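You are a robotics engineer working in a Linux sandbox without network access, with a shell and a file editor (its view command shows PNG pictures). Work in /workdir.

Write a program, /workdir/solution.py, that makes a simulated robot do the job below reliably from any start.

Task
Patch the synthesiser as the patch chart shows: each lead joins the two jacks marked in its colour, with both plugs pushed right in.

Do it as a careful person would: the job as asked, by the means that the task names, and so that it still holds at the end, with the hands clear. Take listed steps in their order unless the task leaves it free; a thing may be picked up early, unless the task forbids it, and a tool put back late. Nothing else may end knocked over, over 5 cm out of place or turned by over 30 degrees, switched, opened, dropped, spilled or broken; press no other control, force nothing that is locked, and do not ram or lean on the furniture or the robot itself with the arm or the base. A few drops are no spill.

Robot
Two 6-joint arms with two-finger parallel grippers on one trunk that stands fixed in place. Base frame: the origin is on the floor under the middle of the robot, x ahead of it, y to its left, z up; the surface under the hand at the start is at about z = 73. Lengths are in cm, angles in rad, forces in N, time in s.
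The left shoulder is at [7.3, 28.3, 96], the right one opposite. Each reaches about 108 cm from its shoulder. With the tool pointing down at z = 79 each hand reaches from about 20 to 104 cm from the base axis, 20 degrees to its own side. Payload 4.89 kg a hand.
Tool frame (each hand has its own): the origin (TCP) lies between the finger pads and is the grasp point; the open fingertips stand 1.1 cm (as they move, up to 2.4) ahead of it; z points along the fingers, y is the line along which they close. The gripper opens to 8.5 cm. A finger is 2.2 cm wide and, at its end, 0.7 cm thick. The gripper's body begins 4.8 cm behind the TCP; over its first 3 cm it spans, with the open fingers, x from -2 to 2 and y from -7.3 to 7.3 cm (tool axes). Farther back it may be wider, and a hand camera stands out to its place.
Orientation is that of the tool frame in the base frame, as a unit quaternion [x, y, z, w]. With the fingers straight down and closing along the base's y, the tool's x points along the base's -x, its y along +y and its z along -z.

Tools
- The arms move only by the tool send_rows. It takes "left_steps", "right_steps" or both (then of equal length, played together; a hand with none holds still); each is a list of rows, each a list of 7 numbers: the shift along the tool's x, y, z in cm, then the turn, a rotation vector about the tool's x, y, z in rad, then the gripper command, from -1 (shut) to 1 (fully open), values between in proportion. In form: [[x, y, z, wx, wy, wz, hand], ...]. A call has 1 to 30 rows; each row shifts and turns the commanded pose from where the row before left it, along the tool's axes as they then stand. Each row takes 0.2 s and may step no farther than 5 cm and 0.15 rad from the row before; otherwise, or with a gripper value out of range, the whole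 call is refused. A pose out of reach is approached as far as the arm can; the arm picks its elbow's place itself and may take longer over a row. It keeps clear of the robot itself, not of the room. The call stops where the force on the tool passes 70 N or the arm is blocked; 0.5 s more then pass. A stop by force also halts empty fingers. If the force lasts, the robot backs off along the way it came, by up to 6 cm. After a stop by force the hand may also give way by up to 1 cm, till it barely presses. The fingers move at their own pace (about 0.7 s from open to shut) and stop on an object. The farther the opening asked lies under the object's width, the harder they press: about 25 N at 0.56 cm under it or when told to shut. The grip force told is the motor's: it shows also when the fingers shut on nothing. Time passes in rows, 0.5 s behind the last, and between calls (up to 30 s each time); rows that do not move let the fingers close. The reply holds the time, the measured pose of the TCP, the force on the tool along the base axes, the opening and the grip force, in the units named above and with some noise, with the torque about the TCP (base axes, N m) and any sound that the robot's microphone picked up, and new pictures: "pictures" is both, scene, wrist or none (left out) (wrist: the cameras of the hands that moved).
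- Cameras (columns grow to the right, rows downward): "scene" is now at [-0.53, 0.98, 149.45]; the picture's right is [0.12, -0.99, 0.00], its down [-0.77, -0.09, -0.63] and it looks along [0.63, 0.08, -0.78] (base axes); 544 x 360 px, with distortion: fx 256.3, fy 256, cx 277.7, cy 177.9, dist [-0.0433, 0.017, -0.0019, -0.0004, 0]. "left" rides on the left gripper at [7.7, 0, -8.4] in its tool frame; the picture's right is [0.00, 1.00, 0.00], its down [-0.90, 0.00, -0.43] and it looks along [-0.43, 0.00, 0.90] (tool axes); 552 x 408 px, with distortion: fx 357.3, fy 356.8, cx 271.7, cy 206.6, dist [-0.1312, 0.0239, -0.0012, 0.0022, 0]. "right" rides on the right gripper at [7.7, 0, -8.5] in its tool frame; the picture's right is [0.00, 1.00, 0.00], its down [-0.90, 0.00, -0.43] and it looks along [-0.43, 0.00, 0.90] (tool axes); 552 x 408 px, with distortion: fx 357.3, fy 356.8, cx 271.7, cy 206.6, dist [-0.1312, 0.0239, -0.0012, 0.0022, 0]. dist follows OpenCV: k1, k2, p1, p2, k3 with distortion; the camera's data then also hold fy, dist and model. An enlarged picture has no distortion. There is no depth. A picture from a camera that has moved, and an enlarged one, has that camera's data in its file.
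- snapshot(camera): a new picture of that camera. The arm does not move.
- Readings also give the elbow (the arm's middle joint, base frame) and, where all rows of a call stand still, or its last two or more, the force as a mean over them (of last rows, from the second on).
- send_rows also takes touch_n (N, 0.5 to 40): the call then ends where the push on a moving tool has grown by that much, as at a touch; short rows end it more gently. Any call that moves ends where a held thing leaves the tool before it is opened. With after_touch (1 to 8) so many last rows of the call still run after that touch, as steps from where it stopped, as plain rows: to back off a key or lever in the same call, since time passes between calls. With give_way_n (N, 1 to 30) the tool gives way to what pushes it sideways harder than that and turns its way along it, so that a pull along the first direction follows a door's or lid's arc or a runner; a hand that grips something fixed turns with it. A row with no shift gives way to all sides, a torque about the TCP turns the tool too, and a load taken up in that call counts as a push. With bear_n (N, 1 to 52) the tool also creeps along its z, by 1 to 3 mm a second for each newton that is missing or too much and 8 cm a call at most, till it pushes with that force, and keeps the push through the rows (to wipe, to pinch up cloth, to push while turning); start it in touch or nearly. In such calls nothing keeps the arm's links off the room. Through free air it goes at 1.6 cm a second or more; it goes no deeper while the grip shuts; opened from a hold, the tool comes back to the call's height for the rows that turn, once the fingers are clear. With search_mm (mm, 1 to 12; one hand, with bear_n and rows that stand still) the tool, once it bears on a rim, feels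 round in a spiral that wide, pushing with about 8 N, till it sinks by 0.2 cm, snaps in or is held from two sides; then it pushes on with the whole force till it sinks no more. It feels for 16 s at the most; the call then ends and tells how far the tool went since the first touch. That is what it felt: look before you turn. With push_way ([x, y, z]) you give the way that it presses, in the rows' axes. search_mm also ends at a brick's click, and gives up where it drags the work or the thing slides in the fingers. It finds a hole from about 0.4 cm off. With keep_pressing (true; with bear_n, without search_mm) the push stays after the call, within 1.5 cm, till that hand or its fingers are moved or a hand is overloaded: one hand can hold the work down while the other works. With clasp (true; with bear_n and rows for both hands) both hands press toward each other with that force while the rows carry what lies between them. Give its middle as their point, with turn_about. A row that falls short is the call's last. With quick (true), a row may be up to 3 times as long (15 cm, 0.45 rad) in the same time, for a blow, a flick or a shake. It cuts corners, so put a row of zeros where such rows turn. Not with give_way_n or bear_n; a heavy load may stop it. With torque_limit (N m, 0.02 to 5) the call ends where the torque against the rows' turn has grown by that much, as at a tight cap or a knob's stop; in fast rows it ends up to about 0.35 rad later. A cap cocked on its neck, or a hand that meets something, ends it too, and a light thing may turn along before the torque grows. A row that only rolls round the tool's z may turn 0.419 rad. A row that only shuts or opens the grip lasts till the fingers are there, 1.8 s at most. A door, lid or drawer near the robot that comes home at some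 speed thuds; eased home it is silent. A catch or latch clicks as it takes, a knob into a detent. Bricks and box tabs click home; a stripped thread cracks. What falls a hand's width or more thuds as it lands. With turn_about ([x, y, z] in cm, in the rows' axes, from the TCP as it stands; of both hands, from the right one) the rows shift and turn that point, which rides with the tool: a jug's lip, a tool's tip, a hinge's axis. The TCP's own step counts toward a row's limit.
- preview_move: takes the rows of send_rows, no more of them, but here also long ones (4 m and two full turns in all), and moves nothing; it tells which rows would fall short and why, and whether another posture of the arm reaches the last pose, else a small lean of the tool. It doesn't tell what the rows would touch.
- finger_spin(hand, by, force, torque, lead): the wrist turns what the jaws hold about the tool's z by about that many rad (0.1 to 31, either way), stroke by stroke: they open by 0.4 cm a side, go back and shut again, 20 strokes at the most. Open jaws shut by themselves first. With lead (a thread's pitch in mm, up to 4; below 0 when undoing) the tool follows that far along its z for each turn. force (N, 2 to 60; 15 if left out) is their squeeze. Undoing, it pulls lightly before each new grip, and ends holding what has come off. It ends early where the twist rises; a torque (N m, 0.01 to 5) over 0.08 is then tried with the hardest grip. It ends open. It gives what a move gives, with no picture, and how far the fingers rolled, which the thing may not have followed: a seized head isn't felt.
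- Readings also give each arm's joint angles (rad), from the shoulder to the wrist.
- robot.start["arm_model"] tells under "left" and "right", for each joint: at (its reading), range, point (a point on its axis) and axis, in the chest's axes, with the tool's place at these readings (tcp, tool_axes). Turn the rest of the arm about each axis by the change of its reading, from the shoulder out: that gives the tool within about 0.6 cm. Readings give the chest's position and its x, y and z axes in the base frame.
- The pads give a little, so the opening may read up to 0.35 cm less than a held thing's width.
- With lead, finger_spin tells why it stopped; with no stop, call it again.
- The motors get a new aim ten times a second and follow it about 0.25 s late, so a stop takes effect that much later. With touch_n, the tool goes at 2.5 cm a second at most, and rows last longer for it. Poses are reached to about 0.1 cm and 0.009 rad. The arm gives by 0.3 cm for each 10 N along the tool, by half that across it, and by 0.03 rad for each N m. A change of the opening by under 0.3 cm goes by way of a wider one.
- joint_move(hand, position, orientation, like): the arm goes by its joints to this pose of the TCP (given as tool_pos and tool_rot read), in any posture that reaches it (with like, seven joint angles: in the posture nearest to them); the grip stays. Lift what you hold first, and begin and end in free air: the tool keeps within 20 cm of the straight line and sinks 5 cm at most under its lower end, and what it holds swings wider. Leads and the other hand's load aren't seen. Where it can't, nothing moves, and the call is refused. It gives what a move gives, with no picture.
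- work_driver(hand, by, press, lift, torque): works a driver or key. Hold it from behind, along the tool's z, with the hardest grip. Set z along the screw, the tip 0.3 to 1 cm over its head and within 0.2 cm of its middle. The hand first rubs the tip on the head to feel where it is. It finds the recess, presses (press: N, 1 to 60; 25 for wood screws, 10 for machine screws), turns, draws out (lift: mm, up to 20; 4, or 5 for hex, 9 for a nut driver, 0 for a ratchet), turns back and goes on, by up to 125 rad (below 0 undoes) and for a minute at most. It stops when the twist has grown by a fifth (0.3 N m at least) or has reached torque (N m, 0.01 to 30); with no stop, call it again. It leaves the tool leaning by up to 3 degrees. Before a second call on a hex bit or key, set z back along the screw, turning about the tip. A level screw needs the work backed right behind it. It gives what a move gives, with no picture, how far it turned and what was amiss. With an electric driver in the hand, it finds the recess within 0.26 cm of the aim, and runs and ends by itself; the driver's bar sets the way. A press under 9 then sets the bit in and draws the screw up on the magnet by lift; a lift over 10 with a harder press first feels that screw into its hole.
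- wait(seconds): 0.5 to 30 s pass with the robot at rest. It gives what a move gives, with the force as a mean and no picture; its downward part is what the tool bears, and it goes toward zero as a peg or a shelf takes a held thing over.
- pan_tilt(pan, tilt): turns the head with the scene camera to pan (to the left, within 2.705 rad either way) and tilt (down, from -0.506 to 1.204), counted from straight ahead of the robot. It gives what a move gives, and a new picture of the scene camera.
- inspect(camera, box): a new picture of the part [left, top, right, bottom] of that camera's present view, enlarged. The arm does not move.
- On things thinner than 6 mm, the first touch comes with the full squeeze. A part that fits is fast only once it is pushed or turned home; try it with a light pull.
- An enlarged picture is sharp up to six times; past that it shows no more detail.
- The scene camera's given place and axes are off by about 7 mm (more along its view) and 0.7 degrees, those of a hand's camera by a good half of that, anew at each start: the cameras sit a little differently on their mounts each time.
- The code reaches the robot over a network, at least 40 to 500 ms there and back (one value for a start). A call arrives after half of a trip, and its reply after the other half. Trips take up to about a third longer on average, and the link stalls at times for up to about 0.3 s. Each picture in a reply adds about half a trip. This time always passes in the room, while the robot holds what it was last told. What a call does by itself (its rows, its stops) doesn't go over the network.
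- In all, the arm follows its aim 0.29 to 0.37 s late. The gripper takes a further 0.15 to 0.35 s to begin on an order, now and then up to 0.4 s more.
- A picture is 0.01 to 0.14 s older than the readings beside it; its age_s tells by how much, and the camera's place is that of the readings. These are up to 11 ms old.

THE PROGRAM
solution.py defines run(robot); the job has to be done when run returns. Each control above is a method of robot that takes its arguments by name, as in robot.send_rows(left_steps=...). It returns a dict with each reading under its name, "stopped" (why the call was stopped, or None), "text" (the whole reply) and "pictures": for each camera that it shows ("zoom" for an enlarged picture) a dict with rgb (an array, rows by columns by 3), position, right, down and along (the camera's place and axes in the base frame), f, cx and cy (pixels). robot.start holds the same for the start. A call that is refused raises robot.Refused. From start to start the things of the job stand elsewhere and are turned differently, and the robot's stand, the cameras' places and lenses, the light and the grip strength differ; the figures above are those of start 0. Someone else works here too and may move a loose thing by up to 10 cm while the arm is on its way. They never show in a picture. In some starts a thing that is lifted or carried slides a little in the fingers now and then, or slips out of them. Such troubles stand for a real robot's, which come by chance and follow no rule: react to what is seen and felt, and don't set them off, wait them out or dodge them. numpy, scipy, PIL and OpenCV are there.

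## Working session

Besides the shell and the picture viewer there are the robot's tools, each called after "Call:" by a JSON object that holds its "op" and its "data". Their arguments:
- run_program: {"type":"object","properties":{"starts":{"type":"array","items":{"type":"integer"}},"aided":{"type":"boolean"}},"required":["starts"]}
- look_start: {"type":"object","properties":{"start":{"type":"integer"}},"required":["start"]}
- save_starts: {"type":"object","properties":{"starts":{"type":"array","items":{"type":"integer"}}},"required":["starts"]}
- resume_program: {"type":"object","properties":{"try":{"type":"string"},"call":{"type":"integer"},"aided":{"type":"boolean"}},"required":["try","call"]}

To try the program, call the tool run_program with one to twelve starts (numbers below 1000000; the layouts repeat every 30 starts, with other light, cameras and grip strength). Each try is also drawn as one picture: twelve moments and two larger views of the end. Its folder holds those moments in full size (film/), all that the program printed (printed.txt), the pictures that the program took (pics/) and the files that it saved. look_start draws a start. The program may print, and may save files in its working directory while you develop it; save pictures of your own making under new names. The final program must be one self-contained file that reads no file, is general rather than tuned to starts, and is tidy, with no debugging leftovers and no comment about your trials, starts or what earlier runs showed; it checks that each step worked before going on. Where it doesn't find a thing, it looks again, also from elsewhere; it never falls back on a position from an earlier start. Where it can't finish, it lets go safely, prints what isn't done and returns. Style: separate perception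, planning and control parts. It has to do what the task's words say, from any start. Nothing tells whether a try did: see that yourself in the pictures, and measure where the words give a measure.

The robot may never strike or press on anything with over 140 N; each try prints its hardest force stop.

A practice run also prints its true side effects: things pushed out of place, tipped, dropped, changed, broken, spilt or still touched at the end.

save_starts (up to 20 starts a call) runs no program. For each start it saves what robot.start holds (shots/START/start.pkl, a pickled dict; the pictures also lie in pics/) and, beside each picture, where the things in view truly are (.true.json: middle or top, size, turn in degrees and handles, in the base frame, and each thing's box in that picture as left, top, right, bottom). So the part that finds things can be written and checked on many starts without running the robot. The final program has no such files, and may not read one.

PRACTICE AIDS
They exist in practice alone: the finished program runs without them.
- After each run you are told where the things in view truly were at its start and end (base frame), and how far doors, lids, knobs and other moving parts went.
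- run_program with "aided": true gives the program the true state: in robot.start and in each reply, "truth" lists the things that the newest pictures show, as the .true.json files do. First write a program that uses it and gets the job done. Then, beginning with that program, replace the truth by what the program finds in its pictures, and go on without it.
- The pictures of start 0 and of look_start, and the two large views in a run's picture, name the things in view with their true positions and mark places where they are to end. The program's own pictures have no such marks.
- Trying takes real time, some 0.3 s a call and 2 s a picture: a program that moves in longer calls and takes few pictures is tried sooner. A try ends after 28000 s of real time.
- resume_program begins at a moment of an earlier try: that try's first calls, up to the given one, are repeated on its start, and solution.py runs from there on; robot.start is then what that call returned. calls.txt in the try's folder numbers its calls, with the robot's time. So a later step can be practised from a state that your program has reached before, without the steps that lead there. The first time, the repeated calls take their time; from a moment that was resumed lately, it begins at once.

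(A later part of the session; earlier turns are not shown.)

Call:
{"op": "run_program", "data": {"starts": [54,55,50,30,32,33,35,36,39,44], "aided": true}}

```text
start 54: the program ran to its end; ended at 594 s after 366 calls; force stops 0; side effects: none; picture: runs/031_start54/film.png
truly, at the start (base frame, cm): red patch lead middle [71.7, 29.4, 73.2]; red patch plug middle [55.3, 29.8, 73.5], turned 92.0 degrees; red patch plug middle [88.1, 29.0, 73.5], turned -100.0 degrees; yellow patch lead middle [62.2, 24.0, 73.2]; yellow patch plug middle [46.3, 28.1, 73.5], turned -108.0 degrees; yellow patch plug middle [78.1, 20.0, 73.5], turned 77.0 degrees; blue patch lead middle [58.2, -15.3, 73.2]; blue patch plug middle [41.9, -16.5, 73.5], turned 97.0 degrees; blue patch plug middle [74.6, -14.1, 73.5], turned -134.0 degrees; green patch lead middle [67.3, -18.4, 73.2]; green patch plug middle [50.9, -19.9, 73.5], turned 96.0 degrees; green patch plug middle [83.6, -17.0, 73.5], turned -88.0 degrees; purple patch lead middle [58.1, -31.0, 73.4]; purple patch plug middle [42.5, -36.2, 73.5], turned 90.0 degrees; purple patch plug middle [73.5, -25.3, 73.5], turned -72.0 degrees; synthesiser oscillator knob middle [61.3, 14.1, 78.7], turned to 0.0 degrees (shut 0.0, open 280.0)
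truly, at the end (base frame, cm): red patch lead middle [61.4, 10.3, 85.8]; red patch plug middle [57.0, 12.4, 79.1], turned -108.0 degrees; red patch plug middle [57.1, 7.5, 79.1], turned -82.0 degrees; yellow patch lead middle [55.7, -1.4, 86.8]; yellow patch plug middle [52.7, 7.5, 79.1], turned -97.0 degrees; yellow patch plug middle [57.3, -9.7, 79.1], turned -53.0 degrees; blue patch lead middle [58.3, 0.5, 86.1]; blue patch plug middle [52.8, -0.5, 79.1], turned 106.0 degrees; blue patch plug middle [57.1, 4.2, 79.1], turned 85.0 degrees; green patch lead middle [59.4, 5.2, 85.0]; green patch plug middle [57.0, 15.7, 79.1], turned 81.0 degrees; green patch plug middle [57.2, -5.1, 79.1], turned 141.0 degrees; purple patch lead middle [54.8, -31.6, 73.4]; purple patch plug middle [39.9, -37.3, 73.5], turned 97.0 degrees; purple patch plug middle [67.0, -21.1, 73.5], turned -39.0 degrees; extra long block middle [66.8, 48.5, 78.2], turned -95.0 degrees
truly, parts that move: synthesiser oscillator knob turns from 0 (shut) to 280 (open) degrees: 0 at the start, 0 to 0 on the way, 0 at the end; synthesiser amplifier knob turns from 0 (shut) to 280 (open) degrees: 0 at the start, 0 to 0 on the way, 0 at the end; synthesiser modulator knob turns from 0 (shut) to 280 (open) degrees: 140 at the start, 140 to 140 on the way, 140 at the end; synthesiser envelope knob turns from 0 (shut) to 280 (open) degrees: 0 at the start, 0 to 0 on the way, 0 at the end; synthesiser filter knob turns from 0 (shut) to 280 (open) degrees: 140 at the start, 140 to 140 on the way, 140 at the end
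84s TEST DROP left
88s red lead: the move stopped: test drop
302s purple lead: it is caught in a cloth, which it would drag along
493s TEST DROP right
496s yellow lead: the move stopped: test drop
510s yellow lead: the plug has slid in the fingers
594s Not done: the purple lead from ENV GATE to OSC PULSE.
594s cpu 24 t 594.0

start 55: the program ran to its end; ended at 692 s after 429 calls; force stops 0; side effects: none; picture: runs/031_start55/film.png
truly, at the start (base frame, cm): red patch lead middle [75.0, 24.3, 73.2]; red patch plug middle [58.6, 23.8, 73.5], turned 95.0 degrees; red patch plug middle [91.4, 24.7, 73.5], turned -97.0 degrees; yellow patch lead middle [68.3, 8.8, 73.2]; yellow patch plug middle [52.1, 6.2, 73.5], turned -83.0 degrees; yellow patch plug middle [84.5, 11.5, 73.5], turned 101.0 degrees; blue patch lead middle [70.7, -19.6, 73.2]; blue patch plug middle [54.7, -23.0, 73.5], turned 105.0 degrees; blue patch plug middle [86.8, -16.1, 73.5], turned -169.0 degrees; green patch lead middle [69.6, -27.1, 73.2]; green patch plug middle [53.2, -26.9, 73.5], turned 90.0 degrees; green patch plug middle [86.0, -27.5, 73.5], turned -94.0 degrees; purple patch lead middle [67.5, -35.6, 73.3]; purple patch plug middle [51.5, -39.2, 73.5], turned 85.0 degrees; purple patch plug middle [83.4, -31.6, 73.5], turned -79.0 degrees; synthesiser oscillator knob middle [68.5, 9.2, 78.7], turned to 0.0 degrees (shut 0.0, open 280.0)
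truly, at the end (base frame, cm): red patch lead middle [68.1, 4.7, 86.3]; red patch plug middle [64.2, 7.6, 79.1], turned -109.0 degrees; red patch plug middle [64.3, 2.7, 79.1], turned -44.0 degrees; yellow patch lead middle [62.3, -5.9, 86.8]; yellow patch plug middle [64.4, -14.4, 79.1], turned 118.0 degrees; yellow patch plug middle [59.9, 2.8, 79.1], turned 69.0 degrees; blue patch lead middle [65.6, -4.4, 85.8]; blue patch plug middle [59.9, -5.3, 79.1], turned 117.0 degrees; blue patch plug middle [64.3, -0.6, 79.1], turned 84.0 degrees; green patch lead middle [66.1, 0.7, 85.2]; green patch plug middle [64.4, -9.8, 79.1], turned 155.0 degrees; green patch plug middle [64.2, 10.9, 79.1], turned 78.0 degrees; purple patch lead middle [64.1, -36.3, 73.3]; purple patch plug middle [48.3, -40.3, 73.5], turned -79.0 degrees; purple patch plug middle [78.7, -29.1, 73.5], turned 122.0 degrees; extra long block middle [76.8, 43.5, 78.2], turned -95.0 degrees
truly, parts that move: synthesiser oscillator knob turns from 0 (shut) to 280 (open) degrees: 0 at the start, 0 to 0 on the way, 0 at the end; synthesiser amplifier knob turns from 0 (shut) to 280 (open) degrees: 0 at the start, 0 to 0 on the way, 0 at the end; synthesiser modulator knob turns from 0 (shut) to 280 (open) degrees: 140 at the start, 140 to 140 on the way, 140 at the end; synthesiser filter knob turns from 0 (shut) to 280 (open) degrees: 140 at the start, 140 to 140 on the way, 140 at the end; synthesiser envelope knob turns from 0 (shut) to 280 (open) degrees: 0 at the start, 0 to 0 on the way, 0 at the end
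103s TEST DROP right
107s red lead: the move stopped: test drop
122s red lead: the plug has slid in the fingers
296s TEST DROP right
300s green lead: the move stopped: test drop
422s purple lead: it is caught in a cloth, which it would drag along
692s Not done: the purple lead from ENV GATE to OSC PULSE.
692s cpu 28 t 691.9

start 50: the program ran to its end; ended at 769 s after 464 calls; force stops 0; side effects: none; picture: runs/031_start50/film.png
truly, at the start (base frame, cm): red patch lead middle [69.5, 25.1, 73.4]; red patch plug middle [53.5, 21.3, 73.6], turned 93.0 degrees; red patch plug middle [85.5, 28.5, 73.5], turned -79.0 degrees; yellow patch lead middle [54.7, 23.5, 73.2]; yellow patch plug middle [38.3, 24.1, 73.5], turned -98.0 degrees; yellow patch plug middle [71.1, 22.9, 73.5], turned 92.0 degrees; blue patch lead middle [55.6, -7.1, 73.3]; blue patch plug middle [39.4, -4.7, 73.5], turned 87.0 degrees; blue patch plug middle [71.8, -9.5, 73.5], turned 82.0 degrees; green patch lead middle [56.9, -8.6, 73.3]; green patch plug middle [41.3, -13.5, 73.5], turned -73.0 degrees; green patch plug middle [72.6, -3.8, 73.5], turned 106.0 degrees; purple patch lead middle [53.8, -29.7, 73.2]; purple patch plug middle [37.5, -31.8, 73.5], turned -84.0 degrees; purple patch plug middle [70.1, -27.8, 73.5], turned 99.0 degrees; synthesiser oscillator knob middle [62.0, 11.9, 78.7], turned to 0.0 degrees (shut 0.0, open 280.0)
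truly, at the end (base frame, cm): red patch lead middle [57.9, 12.0, 86.1]; red patch plug middle [57.5, 5.8, 79.1], turned -64.0 degrees; red patch plug middle [57.7, 10.6, 79.1], turned -157.0 degrees; yellow patch lead middle [56.9, -1.7, 86.1]; yellow patch plug middle [57.0, -11.4, 79.1], turned -76.0 degrees; yellow patch plug middle [53.1, 5.9, 79.1], turned -138.0 degrees; blue patch lead middle [56.6, 2.4, 86.9]; blue patch plug middle [57.4, 2.4, 79.1], turned -116.0 degrees; blue patch plug middle [52.9, -2.1, 79.1], turned -84.0 degrees; green patch lead middle [58.2, 3.6, 85.8]; green patch plug middle [57.8, 14.0, 79.1], turned -157.0 degrees; green patch plug middle [57.2, -6.8, 79.1], turned -70.0 degrees; purple patch lead middle [57.0, 6.4, 86.7]; purple patch plug middle [57.3, -2.2, 79.1], turned 103.0 degrees; purple patch plug middle [53.4, 14.1, 79.1], turned 77.0 degrees; extra long block middle [61.8, 48.5, 78.2], turned -95.0 degrees
truly, parts that move: synthesiser oscillator knob turns from 0 (shut) to 280 (open) degrees: 0 at the start, 0 to 0 on the way, 0 at the end; synthesiser amplifier knob turns from 0 (shut) to 280 (open) degrees: 0 at the start, 0 to 0 on the way, 0 at the end; synthesiser modulator knob turns from 0 (shut) to 280 (open) degrees: 140 at the start, 140 to 140 on the way, 140 at the end; synthesiser filter knob turns from 0 (shut) to 280 (open) degrees: 140 at the start, 140 to 140 on the way, 140 at the end; synthesiser envelope knob turns from 0 (shut) to 280 (open) degrees: 0 at the start, 0 to 0 on the way, 0 at the end
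236s TEST DROP left
239s green lead: the move stopped: test drop
310s green lead: the pin does not enter the jack
314s TEST DROP left
318s green lead: the move stopped: test drop
769s cpu 28 t 768.6

start 30: the program ran to its end; ended at 594 s after 368 calls; force stops 0; side effects: none; picture: runs/031_start30/film.png
truly, at the start (base frame, cm): red patch lead middle [74.2, 32.0, 73.2]; red patch plug middle [58.1, 30.0, 73.5], turned 93.0 degrees; red patch plug middle [90.4, 34.3, 73.5], turned -122.0 degrees; yellow patch lead middle [69.1, 31.2, 73.4]; yellow patch plug middle [53.1, 34.8, 73.5], turned -103.0 degrees; yellow patch plug middle [85.3, 29.0, 73.5], turned 87.0 degrees; blue patch lead middle [75.1, -19.7, 73.5]; blue patch plug middle [67.3, -32.7, 74.2], turned 27.0 degrees; blue patch plug middle [89.3, -14.7, 73.5], turned 89.0 degrees; green patch lead middle [61.9, -11.9, 73.2]; green patch plug middle [46.3, -16.9, 73.5], turned 109.0 degrees; green patch plug middle [77.5, -7.0, 73.5], turned -75.0 degrees; purple patch lead middle [77.2, -21.5, 73.2]; purple patch plug middle [61.0, -24.3, 73.5], turned -83.0 degrees; purple patch plug middle [93.3, -18.6, 73.5], turned 102.0 degrees; synthesiser oscillator knob middle [63.6, 20.3, 78.7], turned to 0.0 degrees (shut 0.0, open 280.0)
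truly, at the end (base frame, cm): red patch lead middle [60.2, 20.3, 85.9]; red patch plug middle [59.0, 14.0, 79.1], turned -78.0 degrees; red patch plug middle [59.2, 18.8, 79.1], turned -137.0 degrees; yellow patch lead middle [58.1, 5.6, 86.3]; yellow patch plug middle [54.6, 14.2, 79.1], turned 46.0 degrees; yellow patch plug middle [58.3, -3.2, 79.1], turned 153.0 degrees; blue patch lead middle [79.0, -19.9, 73.6]; blue patch plug middle [66.4, -30.3, 74.2], turned 134.0 degrees; blue patch plug middle [92.1, -10.0, 73.5], turned -52.0 degrees; green patch lead middle [60.2, 12.0, 85.8]; green patch plug middle [58.5, 1.4, 79.1], turned 96.0 degrees; green patch plug middle [59.4, 22.2, 79.1], turned 74.0 degrees; purple patch lead middle [58.8, 14.7, 86.5]; purple patch plug middle [58.7, 6.0, 79.1], turned 113.0 degrees; purple patch plug middle [55.0, 22.4, 79.1], turned 77.0 degrees; extra long block middle [71.8, 53.5, 78.2], turned -95.0 degrees
truly, parts that move: synthesiser oscillator knob turns from 0 (shut) to 280 (open) degrees: 0 at the start, 0 to 0 on the way, 0 at the end; synthesiser amplifier knob turns from 0 (shut) to 280 (open) degrees: 0 at the start, 0 to 0 on the way, 0 at the end; synthesiser modulator knob turns from 0 (shut) to 280 (open) degrees: 140 at the start, 140 to 140 on the way, 140 at the end; synthesiser envelope knob turns from 0 (shut) to 280 (open) degrees: 0 at the start, 0 to 0 on the way, 0 at the end; synthesiser filter knob turns from 0 (shut) to 280 (open) degrees: 140 at the start, 140 to 140 on the way, 140 at the end
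91s TEST DROP left
95s red lead: the move stopped: test drop
425s blue lead: it is caught in a cloth, which it would drag along
497s TEST DROP right
500s yellow lead: the move stopped: test drop
514s yellow lead: the plug has slid in the fingers
594s Not done: the blue lead from FILTER CUTOFF to ENV OUT.
594s cpu 25 t 594.0

start 32: the program ran to its end; ended at 817 s after 423 calls; force stops 0; side effects: none; picture: runs/031_start32/film.png
truly, at the start (base frame, cm): red patch lead middle [71.7, 23.9, 73.2]; red patch plug middle [56.4, 28.8, 73.5], turned 69.0 degrees; red patch plug middle [88.0, 22.8, 73.5], turned -90.0 degrees; yellow patch lead middle [63.3, 21.0, 73.2]; yellow patch plug middle [47.0, 22.5, 73.5], turned -102.0 degrees; yellow patch plug middle [79.6, 19.7, 73.5], turned 86.0 degrees; blue patch lead middle [64.7, -22.7, 73.2]; blue patch plug middle [48.3, -22.7, 73.5], turned 93.0 degrees; blue patch plug middle [81.1, -22.8, 73.5], turned -138.0 degrees; green patch lead middle [64.7, -25.5, 73.2]; green patch plug middle [48.3, -25.4, 73.5], turned 91.0 degrees; green patch plug middle [81.1, -25.7, 73.5], turned -93.0 degrees; purple patch lead middle [64.3, -30.8, 73.2]; purple patch plug middle [48.0, -32.3, 73.5], turned -88.0 degrees; purple patch plug middle [80.7, -29.2, 73.5], turned 97.0 degrees; synthesiser amplifier knob middle [56.2, -15.2, 78.7], turned to 0.0 degrees (shut 0.0, open 280.0)
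truly, at the end (base frame, cm): red patch lead middle [62.3, 1.1, 85.9]; red patch plug middle [60.7, 6.8, 79.1], turned -117.0 degrees; red patch plug middle [58.8, 2.3, 79.1], turned -158.0 degrees; yellow patch lead middle [55.4, -5.3, 86.3]; yellow patch plug middle [54.8, 4.0, 79.1], turned -122.0 degrees; yellow patch plug middle [52.2, -13.5, 79.1], turned -107.0 degrees; blue patch lead middle [56.7, -4.5, 86.6]; blue patch plug middle [51.7, -3.4, 79.1], turned 90.0 degrees; blue patch plug middle [57.5, -0.8, 79.1], turned 64.0 degrees; green patch lead middle [59.9, -0.3, 85.4]; green patch plug middle [54.0, -9.3, 79.1], turned 83.0 degrees; green patch plug middle [62.0, 9.9, 79.1], turned 51.0 degrees; purple patch lead middle [59.8, 2.9, 85.9]; purple patch plug middle [55.8, -5.1, 79.1], turned 80.0 degrees; purple patch plug middle [57.9, 11.6, 79.1], turned 59.0 degrees; extra long block middle [66.8, 43.5, 78.2], turned -95.0 degrees
truly, parts that move: synthesiser amplifier knob turns from 0 (shut) to 280 (open) degrees: 0 at the start, 0 to 0 on the way, 0 at the end; synthesiser oscillator knob turns from 0 (shut) to 280 (open) degrees: 0 at the start, 0 to 0 on the way, 0 at the end; synthesiser modulator knob turns from 0 (shut) to 280 (open) degrees: 140 at the start, 140 to 140 on the way, 140 at the end; synthesiser envelope knob turns from 0 (shut) to 280 (open) degrees: 0 at the start, 0 to 0 on the way, 0 at the end; synthesiser filter knob turns from 0 (shut) to 280 (open) degrees: 140 at the start, 140 to 140 on the way, 140 at the end
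133s TEST DROP right
136s red lead: the move stopped: test drop
155s red lead: the plug has slid in the fingers
238s TEST DROP right
243s red lead: the move stopped: test drop
817s cpu 28 t 817.2

start 33: the program ran to its end; ended at 685 s after 427 calls; force stops 0; side effects: none; picture: runs/031_start33/film.png
truly, at the start (base frame, cm): red patch lead middle [70.7, 23.6, 73.2]; red patch plug middle [54.3, 23.6, 73.5], turned 93.0 degrees; red patch plug middle [87.1, 23.6, 73.5], turned -99.0 degrees; yellow patch lead middle [78.3, 20.1, 73.2]; yellow patch plug middle [61.9, 20.6, 73.5], turned -95.0 degrees; yellow patch plug middle [94.7, 19.7, 73.5], turned 90.0 degrees; blue patch lead middle [73.9, -11.1, 73.2]; blue patch plug middle [57.6, -12.1, 73.5], turned 96.0 degrees; blue patch plug middle [90.3, -10.1, 73.5], turned -134.0 degrees; green patch lead middle [71.0, -23.1, 73.2]; green patch plug middle [54.7, -21.6, 73.5], turned 86.0 degrees; green patch plug middle [87.3, -24.8, 73.5], turned -98.0 degrees; purple patch lead middle [73.8, -32.1, 73.2]; purple patch plug middle [57.5, -30.4, 73.5], turned -99.0 degrees; purple patch plug middle [90.1, -33.7, 73.5], turned 86.0 degrees; synthesiser amplifier knob middle [74.8, -15.0, 78.7], turned to 0.0 degrees (shut 0.0, open 280.0)
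truly, at the end (base frame, cm): red patch lead middle [77.6, 4.5, 86.8]; red patch plug middle [74.7, 7.6, 79.1], turned -109.0 degrees; red patch plug middle [73.8, 2.8, 79.1], turned -96.0 degrees; yellow patch lead middle [71.4, -5.4, 86.7]; yellow patch plug middle [69.5, 3.7, 79.1], turned -113.0 degrees; yellow patch plug middle [70.6, -14.1, 79.1], turned -90.0 degrees; blue patch lead middle [72.7, -3.3, 87.5]; blue patch plug middle [73.2, -0.5, 79.1], turned -159.0 degrees; blue patch plug middle [68.0, -4.2, 79.1], turned -83.0 degrees; green patch lead middle [75.0, 0.6, 85.5]; green patch plug middle [71.5, -9.5, 79.1], turned 133.0 degrees; green patch plug middle [75.4, 10.9, 79.1], turned 59.0 degrees; purple patch lead middle [73.8, 3.6, 86.5]; purple patch plug middle [72.4, -5.0, 79.1], turned 97.0 degrees; purple patch plug middle [71.0, 11.7, 79.1], turned 67.0 degrees; extra long block middle [76.8, 43.5, 78.2], turned -95.0 degrees
truly, parts that move: synthesiser amplifier knob turns from 0 (shut) to 280 (open) degrees: 0 at the start, 0 to 0 on the way, 0 at the end; synthesiser oscillator knob turns from 0 (shut) to 280 (open) degrees: 0 at the start, 0 to 0 on the way, 0 at the end; synthesiser modulator knob turns from 0 (shut) to 280 (open) degrees: 140 at the start, 140 to 140 on the way, 140 at the end; synthesiser filter knob turns from 0 (shut) to 280 (open) degrees: 140 at the start, 140 to 140 on the way, 140 at the end; synthesiser envelope knob turns from 0 (shut) to 280 (open) degrees: 0 at the start, 0 to 0 on the way, 0 at the end
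214s TEST DROP right
217s green lead: the move stopped: test drop
500s TEST DROP left
503s blue lead: the move stopped: test drop
685s cpu 28 t 685.1

start 35: the program ran to its end; ended at 800 s after 456 calls; force stops 0; side effects: none; picture: runs/031_start35/film.png
truly, at the start (base frame, cm): red patch lead middle [69.1, 25.0, 73.2]; red patch plug middle [52.8, 27.2, 73.5], turned 85.0 degrees; red patch plug middle [85.3, 22.8, 73.5], turned -107.0 degrees; yellow patch lead middle [54.3, 16.4, 73.2]; yellow patch plug middle [38.7, 21.5, 73.5], turned -110.0 degrees; yellow patch plug middle [69.9, 11.4, 73.5], turned 74.0 degrees; blue patch lead middle [53.6, -14.5, 73.2]; blue patch plug middle [37.5, -11.3, 73.5], turned 87.0 degrees; blue patch plug middle [69.7, -17.7, 73.5], turned -140.0 degrees; green patch lead middle [55.9, -16.8, 73.4]; green patch plug middle [39.8, -20.1, 73.5], turned 100.0 degrees; green patch plug middle [72.1, -14.4, 73.5], turned -82.0 degrees; purple patch lead middle [57.2, -27.7, 73.2]; purple patch plug middle [41.2, -24.2, 73.5], turned -105.0 degrees; purple patch plug middle [73.3, -31.2, 73.5], turned 79.0 degrees; synthesiser oscillator knob middle [58.8, 13.0, 78.7], turned to 0.0 degrees (shut 0.0, open 280.0)
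truly, at the end (base frame, cm): red patch lead middle [57.1, 9.7, 87.1]; red patch plug middle [54.3, 12.4, 79.1], turned -104.0 degrees; red patch plug middle [53.7, 7.6, 79.1], turned -94.0 degrees; yellow patch lead middle [49.7, -0.8, 86.9]; yellow patch plug middle [51.5, -9.4, 79.1], turned 91.0 degrees; yellow patch plug middle [49.3, 8.2, 79.1], turned -103.0 degrees; blue patch lead middle [51.8, 2.8, 87.8]; blue patch plug middle [53.3, 4.3, 79.1], turned -157.0 degrees; blue patch plug middle [48.3, 0.3, 79.1], turned -65.0 degrees; green patch lead middle [54.6, 5.7, 85.8]; green patch plug middle [52.1, -4.8, 79.1], turned 152.0 degrees; green patch plug middle [54.7, 15.8, 79.1], turned -12.0 degrees; purple patch lead middle [53.5, 8.5, 86.5]; purple patch plug middle [52.7, -0.3, 79.1], turned 98.0 degrees; purple patch plug middle [50.4, 16.4, 79.1], turned 80.0 degrees; extra long block middle [61.8, 48.5, 78.2], turned -95.0 degrees
truly, parts that move: synthesiser oscillator knob turns from 0 (shut) to 280 (open) degrees: 0 at the start, 0 to 0 on the way, 0 at the end; synthesiser amplifier knob turns from 0 (shut) to 280 (open) degrees: 0 at the start, 0 to 0 on the way, 0 at the end; synthesiser filter knob turns from 0 (shut) to 280 (open) degrees: 140 at the start, 140 to 140 on the way, 140 at the end; synthesiser modulator knob turns from 0 (shut) to 280 (open) degrees: 140 at the start, 140 to 140 on the way, 140 at the end; synthesiser envelope knob turns from 0 (shut) to 280 (open) degrees: 0 at the start, 0 to 0 on the way, 0 at the end
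203s TEST DROP left
206s green lead: the move stopped: test drop
221s green lead: the plug has slid in the fingers
274s TEST DROP right
278s green lead: the move stopped: test drop
800s cpu 29 t 799.8

start 36: the program ran to its end; ended at 629 s after 395 calls; force stops 0; side effects: none; picture: runs/031_start36/film.png
truly, at the start (base frame, cm): red patch lead middle [65.5, 15.2, 73.3]; red patch plug middle [49.9, 10.4, 73.5], turned -78.0 degrees; red patch plug middle [81.0, 20.0, 73.5], turned 102.0 degrees; yellow patch lead middle [64.0, 15.0, 73.3]; yellow patch plug middle [47.7, 17.1, 73.5], turned -97.0 degrees; yellow patch plug middle [80.2, 12.9, 73.5], turned 85.0 degrees; blue patch lead middle [69.6, -15.9, 73.2]; blue patch plug middle [53.3, -15.2, 73.5], turned 90.0 degrees; blue patch plug middle [86.0, -16.6, 73.5], turned -140.0 degrees; green patch lead middle [62.6, -26.5, 73.2]; green patch plug middle [46.2, -25.7, 73.5], turned 85.0 degrees; green patch plug middle [78.9, -27.5, 73.5], turned -97.0 degrees; purple patch lead middle [69.5, -27.9, 73.4]; purple patch plug middle [53.5, -23.9, 73.5], turned -99.0 degrees; purple patch plug middle [85.4, -31.6, 73.5], turned 79.0 degrees; synthesiser oscillator knob middle [67.8, 16.3, 78.7], turned to 0.0 degrees (shut 0.0, open 280.0)
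truly, at the end (base frame, cm): red patch lead middle [67.3, 10.6, 85.4]; red patch plug middle [64.1, 9.8, 79.1], turned 139.0 degrees; red patch plug middle [63.7, 14.6, 79.1], turned 95.0 degrees; yellow patch lead middle [62.9, 1.0, 86.8]; yellow patch plug middle [65.6, -7.4, 79.1], turned 120.0 degrees; yellow patch plug middle [59.7, 9.4, 79.1], turned 72.0 degrees; blue patch lead middle [65.2, 2.8, 86.7]; blue patch plug middle [60.4, 1.4, 79.1], turned 118.0 degrees; blue patch plug middle [64.4, 6.4, 79.1], turned 91.0 degrees; green patch lead middle [66.1, 8.0, 85.5]; green patch plug middle [65.2, -2.8, 79.1], turned 116.0 degrees; green patch plug middle [63.4, 17.9, 79.1], turned 74.0 degrees; purple patch lead middle [64.7, 10.7, 85.8]; purple patch plug middle [64.8, 1.8, 79.1], turned 109.0 degrees; purple patch plug middle [59.0, 17.6, 79.1], turned 84.0 degrees; extra long block middle [71.8, 48.5, 78.2], turned -95.0 degrees
truly, parts that move: synthesiser oscillator knob turns from 0 (shut) to 280 (open) degrees: 0 at the start, 0 to 0 on the way, 0 at the end; synthesiser amplifier knob turns from 0 (shut) to 280 (open) degrees: 0 at the start, 0 to 0 on the way, 0 at the end; synthesiser modulator knob turns from 0 (shut) to 280 (open) degrees: 140 at the start, 140 to 140 on the way, 140 at the end; synthesiser envelope knob turns from 0 (shut) to 280 (open) degrees: 0 at the start, 0 to 0 on the way, 0 at the end; synthesiser filter knob turns from 0 (shut) to 280 (open) degrees: 140 at the start, 140 to 140 on the way, 140 at the end
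629s cpu 25 t 628.6

start 39: the program ran to its end; ended at 312 s after 210 calls; force stops 0; side effects: patch green a is still touched; picture: runs/031_start39/film.png
truly, at the start (base frame, cm): red patch lead middle [55.7, 29.9, 73.2]; red patch plug middle [39.3, 29.4, 73.5], turned 95.0 degrees; red patch plug middle [72.1, 30.5, 73.5], turned -97.0 degrees; yellow patch lead middle [56.8, 22.8, 73.2]; yellow patch plug middle [40.5, 24.7, 73.5], turned -100.0 degrees; yellow patch plug middle [73.1, 21.1, 73.5], turned 85.0 degrees; blue patch lead middle [55.8, -15.7, 73.2]; blue patch plug middle [39.4, -16.9, 73.5], turned 97.0 degrees; blue patch plug middle [72.1, -14.6, 73.5], turned 132.0 degrees; green patch lead middle [56.7, -21.0, 73.2]; green patch plug middle [40.4, -20.6, 73.5], turned 83.0 degrees; green patch plug middle [73.1, -20.7, 73.5], turned -95.0 degrees; purple patch lead middle [66.5, -19.8, 73.5]; purple patch plug middle [50.9, -14.9, 73.5], turned -92.0 degrees; purple patch plug middle [82.5, -23.1, 73.5], turned 84.0 degrees; synthesiser amplifier knob middle [55.1, -9.5, 78.7], turned to 0.0 degrees (shut 0.0, open 280.0)
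truly, at the end (base frame, cm): red patch lead middle [52.8, 9.6, 87.6]; red patch plug middle [50.6, 12.4, 79.1], turned -102.0 degrees; red patch plug middle [50.6, 7.6, 79.1], turned -47.0 degrees; yellow patch lead middle [56.8, 22.8, 73.2]; yellow patch plug middle [40.5, 24.7, 73.5], turned -100.0 degrees; yellow patch plug middle [73.1, 21.1, 73.5], turned 85.0 degrees; blue patch lead middle [54.6, -16.5, 73.4]; blue patch plug middle [39.5, -22.6, 73.5], turned -73.0 degrees; blue patch plug middle [68.6, -8.1, 73.5], turned 124.0 degrees; green patch lead middle [56.8, -20.3, 108.0]; green patch plug middle [56.0, -26.4, 113.6], turned 146.0 degrees; green patch plug middle [56.7, -20.4, 92.8], turned 19.0 degrees; purple patch lead middle [58.5, -26.3, 73.5]; purple patch plug middle [72.0, -35.7, 73.5], turned -124.0 degrees; synthesiser amplifier knob middle [55.1, -9.5, 78.7], turned to 0.0 degrees (shut 0.0, open 280.0); synthesiser modulator knob middle [55.1, -4.9, 78.7], turned to 140.0 degrees (shut 0.0, open 280.0)
truly, parts that move: synthesiser amplifier knob turns from 0 (shut) to 280 (open) degrees: 0 at the start, 0 to 0 on the way, 0 at the end; synthesiser oscillator knob turns from 0 (shut) to 280 (open) degrees: 0 at the start, 0 to 0 on the way, 0 at the end; synthesiser filter knob turns from 0 (shut) to 280 (open) degrees: 140 at the start, 140 to 140 on the way, 140 at the end; synthesiser envelope knob turns from 0 (shut) to 280 (open) degrees: 0 at the start, 0 to 0 on the way, 0 at the end; synthesiser modulator knob turns from 0 (shut) to 280 (open) degrees: 140 at the start, 140 to 140 on the way, 140 at the end
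107s TEST DROP right
110s red lead: the move stopped: test drop
124s red lead: the plug has slid in the fingers
282s TEST DROP left
286s green lead: the move stopped: test drop
300s green lead: the plug has slid in the fingers
312s Traceback (most recent call last):
  File "solution.py", line 1961, in run
    try: run_final(_Spy(robot))
         ~~~~~~~~~^^^^^^^^^^^^^
  File "solution.py", line 1878, in run_final
    Job(robot).run()
    ~~~~~~~~~~~~~~^^
  File "solution.py", line 1438, in run
    self.patch_lead(colour, ends)
    ~~~~~~~~~~~~~~~^^^^^^^^^^^^^^
  File "solution.py", line 1464, in patch_lead
    self.troubles = 0 if self.attempt(f"{colour} lead", step, *arguments) else self.troubles + 1
                         ~~~~~~~~~~~~^^^^^^^^^^^^^^^^^^^^^^^^^^^^^^^^^^^^
  File "solution.py", line 1418, in attempt
    step(*arguments)
    ~~~~^^^^^^^^^^^^
  File "solution.py", line 1916, in w
    r=f(s,*a,**k)
  File "solution.py", line 1655, in take_loose_plug
    plug = self.see_loose_plug(colour, hand)
  File "solution.py", line 1682, in see_loose_plug
    aslant, plug = self.watch_till_still(colour, hand, self.find_loose_plug(colour, hand))
                   ~~~~~~~~~~~~~~~~~~~~~^^^^^^^^^^^^^^^^^^^^^^^^^^^^^^^^^^^^^^^^^^^^^^^^^^
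  File "solution.py", line 1711, in watch_till_still
    self.arms.wait(0.7)
    ~~~~~~~~~~~~~~^^^^^
  File "solution.py", line 1166, in wait
    self.readings.update(self.robot.wait(seconds=seconds))
                         ~~~~~~~~~~~~~~~^^^^^^^^^^^^^^^^^
  File "solution.py", line 1891, in g
    if _time.time()-_J['T0']>2200: raise RuntimeError('wall clock guard')
                                   ^^^^^^^^^^^^^^^^^^^^^^^^^^^^^^^^^^^^^^
RuntimeError: wall clock guard

312s cpu 14 t 311.8

start 44: the program ran to its end; ended at 652 s after 434 calls; force stops 0; side effects: none; picture: runs/031_start44/film.png
truly, at the start (base frame, cm): red patch lead middle [80.1, 18.4, 73.2]; red patch plug middle [63.8, 19.8, 73.5], turned 88.0 degrees; red patch plug middle [96.5, 16.9, 73.5], turned -104.0 degrees; yellow patch lead middle [68.1, 14.5, 73.2]; yellow patch plug middle [51.7, 13.9, 73.5], turned -91.0 degrees; yellow patch plug middle [84.5, 15.2, 73.5], turned 94.0 degrees; blue patch lead middle [73.1, -29.5, 73.3]; blue patch plug middle [57.0, -26.5, 73.5], turned 77.0 degrees; blue patch plug middle [89.4, -31.4, 73.5], turned -94.0 degrees; green patch lead middle [64.7, -28.3, 73.2]; green patch plug middle [48.5, -31.0, 73.5], turned 99.0 degrees; green patch plug middle [80.9, -25.7, 73.5], turned -84.0 degrees; purple patch lead middle [81.6, -34.5, 73.2]; purple patch plug middle [65.2, -35.4, 73.5], turned -90.0 degrees; purple patch plug middle [97.9, -33.5, 73.5], turned 95.0 degrees; synthesiser oscillator knob middle [62.5, 4.0, 78.7], turned to 0.0 degrees (shut 0.0, open 280.0)
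truly, at the end (base frame, cm): red patch lead middle [63.2, -2.1, 85.3]; red patch plug middle [58.5, 1.8, 79.1], turned -90.0 degrees; red patch plug middle [59.1, -3.0, 79.1], turned -120.0 degrees; yellow patch lead middle [59.9, -10.8, 86.3]; yellow patch plug middle [61.5, -20.0, 79.1], turned -73.0 degrees; yellow patch plug middle [54.8, -3.6, 79.1], turned -127.0 degrees; blue patch lead middle [60.3, -8.2, 87.1]; blue patch plug middle [55.9, -11.5, 79.1], turned -52.0 degrees; blue patch plug middle [59.6, -6.3, 79.1], turned -105.0 degrees; green patch lead middle [61.8, -5.2, 84.9]; green patch plug middle [58.0, 5.1, 79.1], turned 90.0 degrees; green patch plug middle [60.8, -15.5, 79.1], turned 140.0 degrees; purple patch lead middle [59.4, -2.2, 86.1]; purple patch plug middle [60.2, -10.9, 79.1], turned 123.0 degrees; purple patch plug middle [53.7, 4.6, 79.1], turned 76.0 degrees; extra long block middle [71.8, 38.5, 78.2], turned -95.0 degrees
truly, parts that move: synthesiser oscillator knob turns from 0 (shut) to 280 (open) degrees: 0 at the start, 0 to 0 on the way, 0 at the end; synthesiser amplifier knob turns from 0 (shut) to 280 (open) degrees: 0 at the start, 0 to 0 on the way, 0 at the end; synthesiser filter knob turns from 0 (shut) to 280 (open) degrees: 140 at the start, 140 to 140 on the way, 140 at the end; synthesiser modulator knob turns from 0 (shut) to 280 (open) degrees: 140 at the start, 140 to 140 on the way, 140 at the end; synthesiser envelope knob turns from 0 (shut) to 280 (open) degrees: 0 at the start, 0 to 0 on the way, 0 at the end
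104s TEST DROP right
107s red lead: the move stopped: test drop
120s red lead: the plug has slid in the fingers
192s TEST DROP right
195s red lead: the move stopped: test drop
652s cpu 28 t 651.9
```

```bash
cd /workdir && ls && wc -l src/*.py && ls runs | tail -20 && grep -n "cloth\|caught" src/*.py
```

```text
__pycache__
build.py
dev.py
dry.py
ed.py
exp
lib0.py
meas1.py
mont.py
old
pics
runs
shots
solution.py
src
start0
synths.pkl
t1.py
t10.py
t11.py
t12.py
t13.py
t14.py
t15.py
t16.py
t17.py
t18.py
t19.py
t2.py
t20.py
t21.py
t22.py
t3.py
t4.py
t5.py
t6.py
t7.py
t8.py
t9.py
trace.txt
v
  165 src/a_base.py
  121 src/b_view.py
  180 src/c_synth.py
  226 src/d_plug.py
   99 src/f_reach.py
  327 src/g_plan.py
  131 src/m_arms.py
  629 src/p_job.py
 1878 total
028_start54
028_start55
029_start24
029_start25
029_start54
029_start55
030_start24
030_start25
030_start54
030_start55
031_start30
031_start32
031_start33
031_start35
031_start36
031_start39
031_start44
031_start50
031_start54
031_start55
src/a_base.py:6:A lead that is caught in a cloth is left where it lies, and reported.
src/d_plug.py:203:def entry_into_cloth(view, colour, middle, half_size):
src/d_plug.py:204:    """A point at which a lead's cable goes out of sight at the edge of a cloth, or None."""
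src/d_plug.py:208:    cloth = broad_parts(np.multiply(*view.resample(view.coloured(but=colour), area)) > 0.5, 19)
src/d_plug.py:209:    from_cloth = step * cv2.distanceTransform((~cloth).astype(np.uint8), cv2.DIST_L2, 5)
src/d_plug.py:216:            if from_cloth[piece][end] < 0.6 and width < CABLE_RADIUS + BARREL_RADIUS:
src/d_plug.py:221:def cloth_has_moved(before, after, colour, near):
src/d_plug.py:222:    """Whether the outline of a cloth near a point differs between two views from one place."""
src/g_plan.py:22:TUG_LENGTH = 3.5                     # how far a lead is drawn to see whether a cloth comes along
src/g_plan.py:272:    points on the table other leads or cloth cover; failures are grasps that did not work."""
src/p_job.py:150:        self.caught = {}                 # colour: whether that lead was seen to drag a cloth
src/p_job.py:185:            due = [(colour, ends) for colour, ends in self.unfinished(leads) if not self.caught.get(colour)]
src/p_job.py:216:            if not self.unfinished([(colour, ends)]) or self.caught.get(colour):
src/p_job.py:270:        if entry is None or colour in self.caught:
src/p_job.py:276:        """Draw a lead a little way from where it enters a cloth, and see whether the cloth comes along."""
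src/p_job.py:283:        self.caught[colour] = cloth_has_moved(before, self.bench.view_from_head(entry), colour, entry)
src/p_job.py:284:        if self.caught[colour]:
src/p_job.py:285:            raise Trouble("it is caught in a cloth, which it would drag along")
src/p_job.py:314:        """The best grasp of a lying lead, and the point, if any, at which the lead enters a cloth."""
src/p_job.py:322:                    entry = entry_into_cloth(view, colour, middle, LOOKOUT_HALF)
src/p_job.py:370:            raise Trouble("the lead is caught")
src/p_job.py:618:        """Raise a lead whose other plug has fallen, feeling whether that has caught on something."""
src/p_job.py:624:            raise Trouble("its loose end has caught on something")
```

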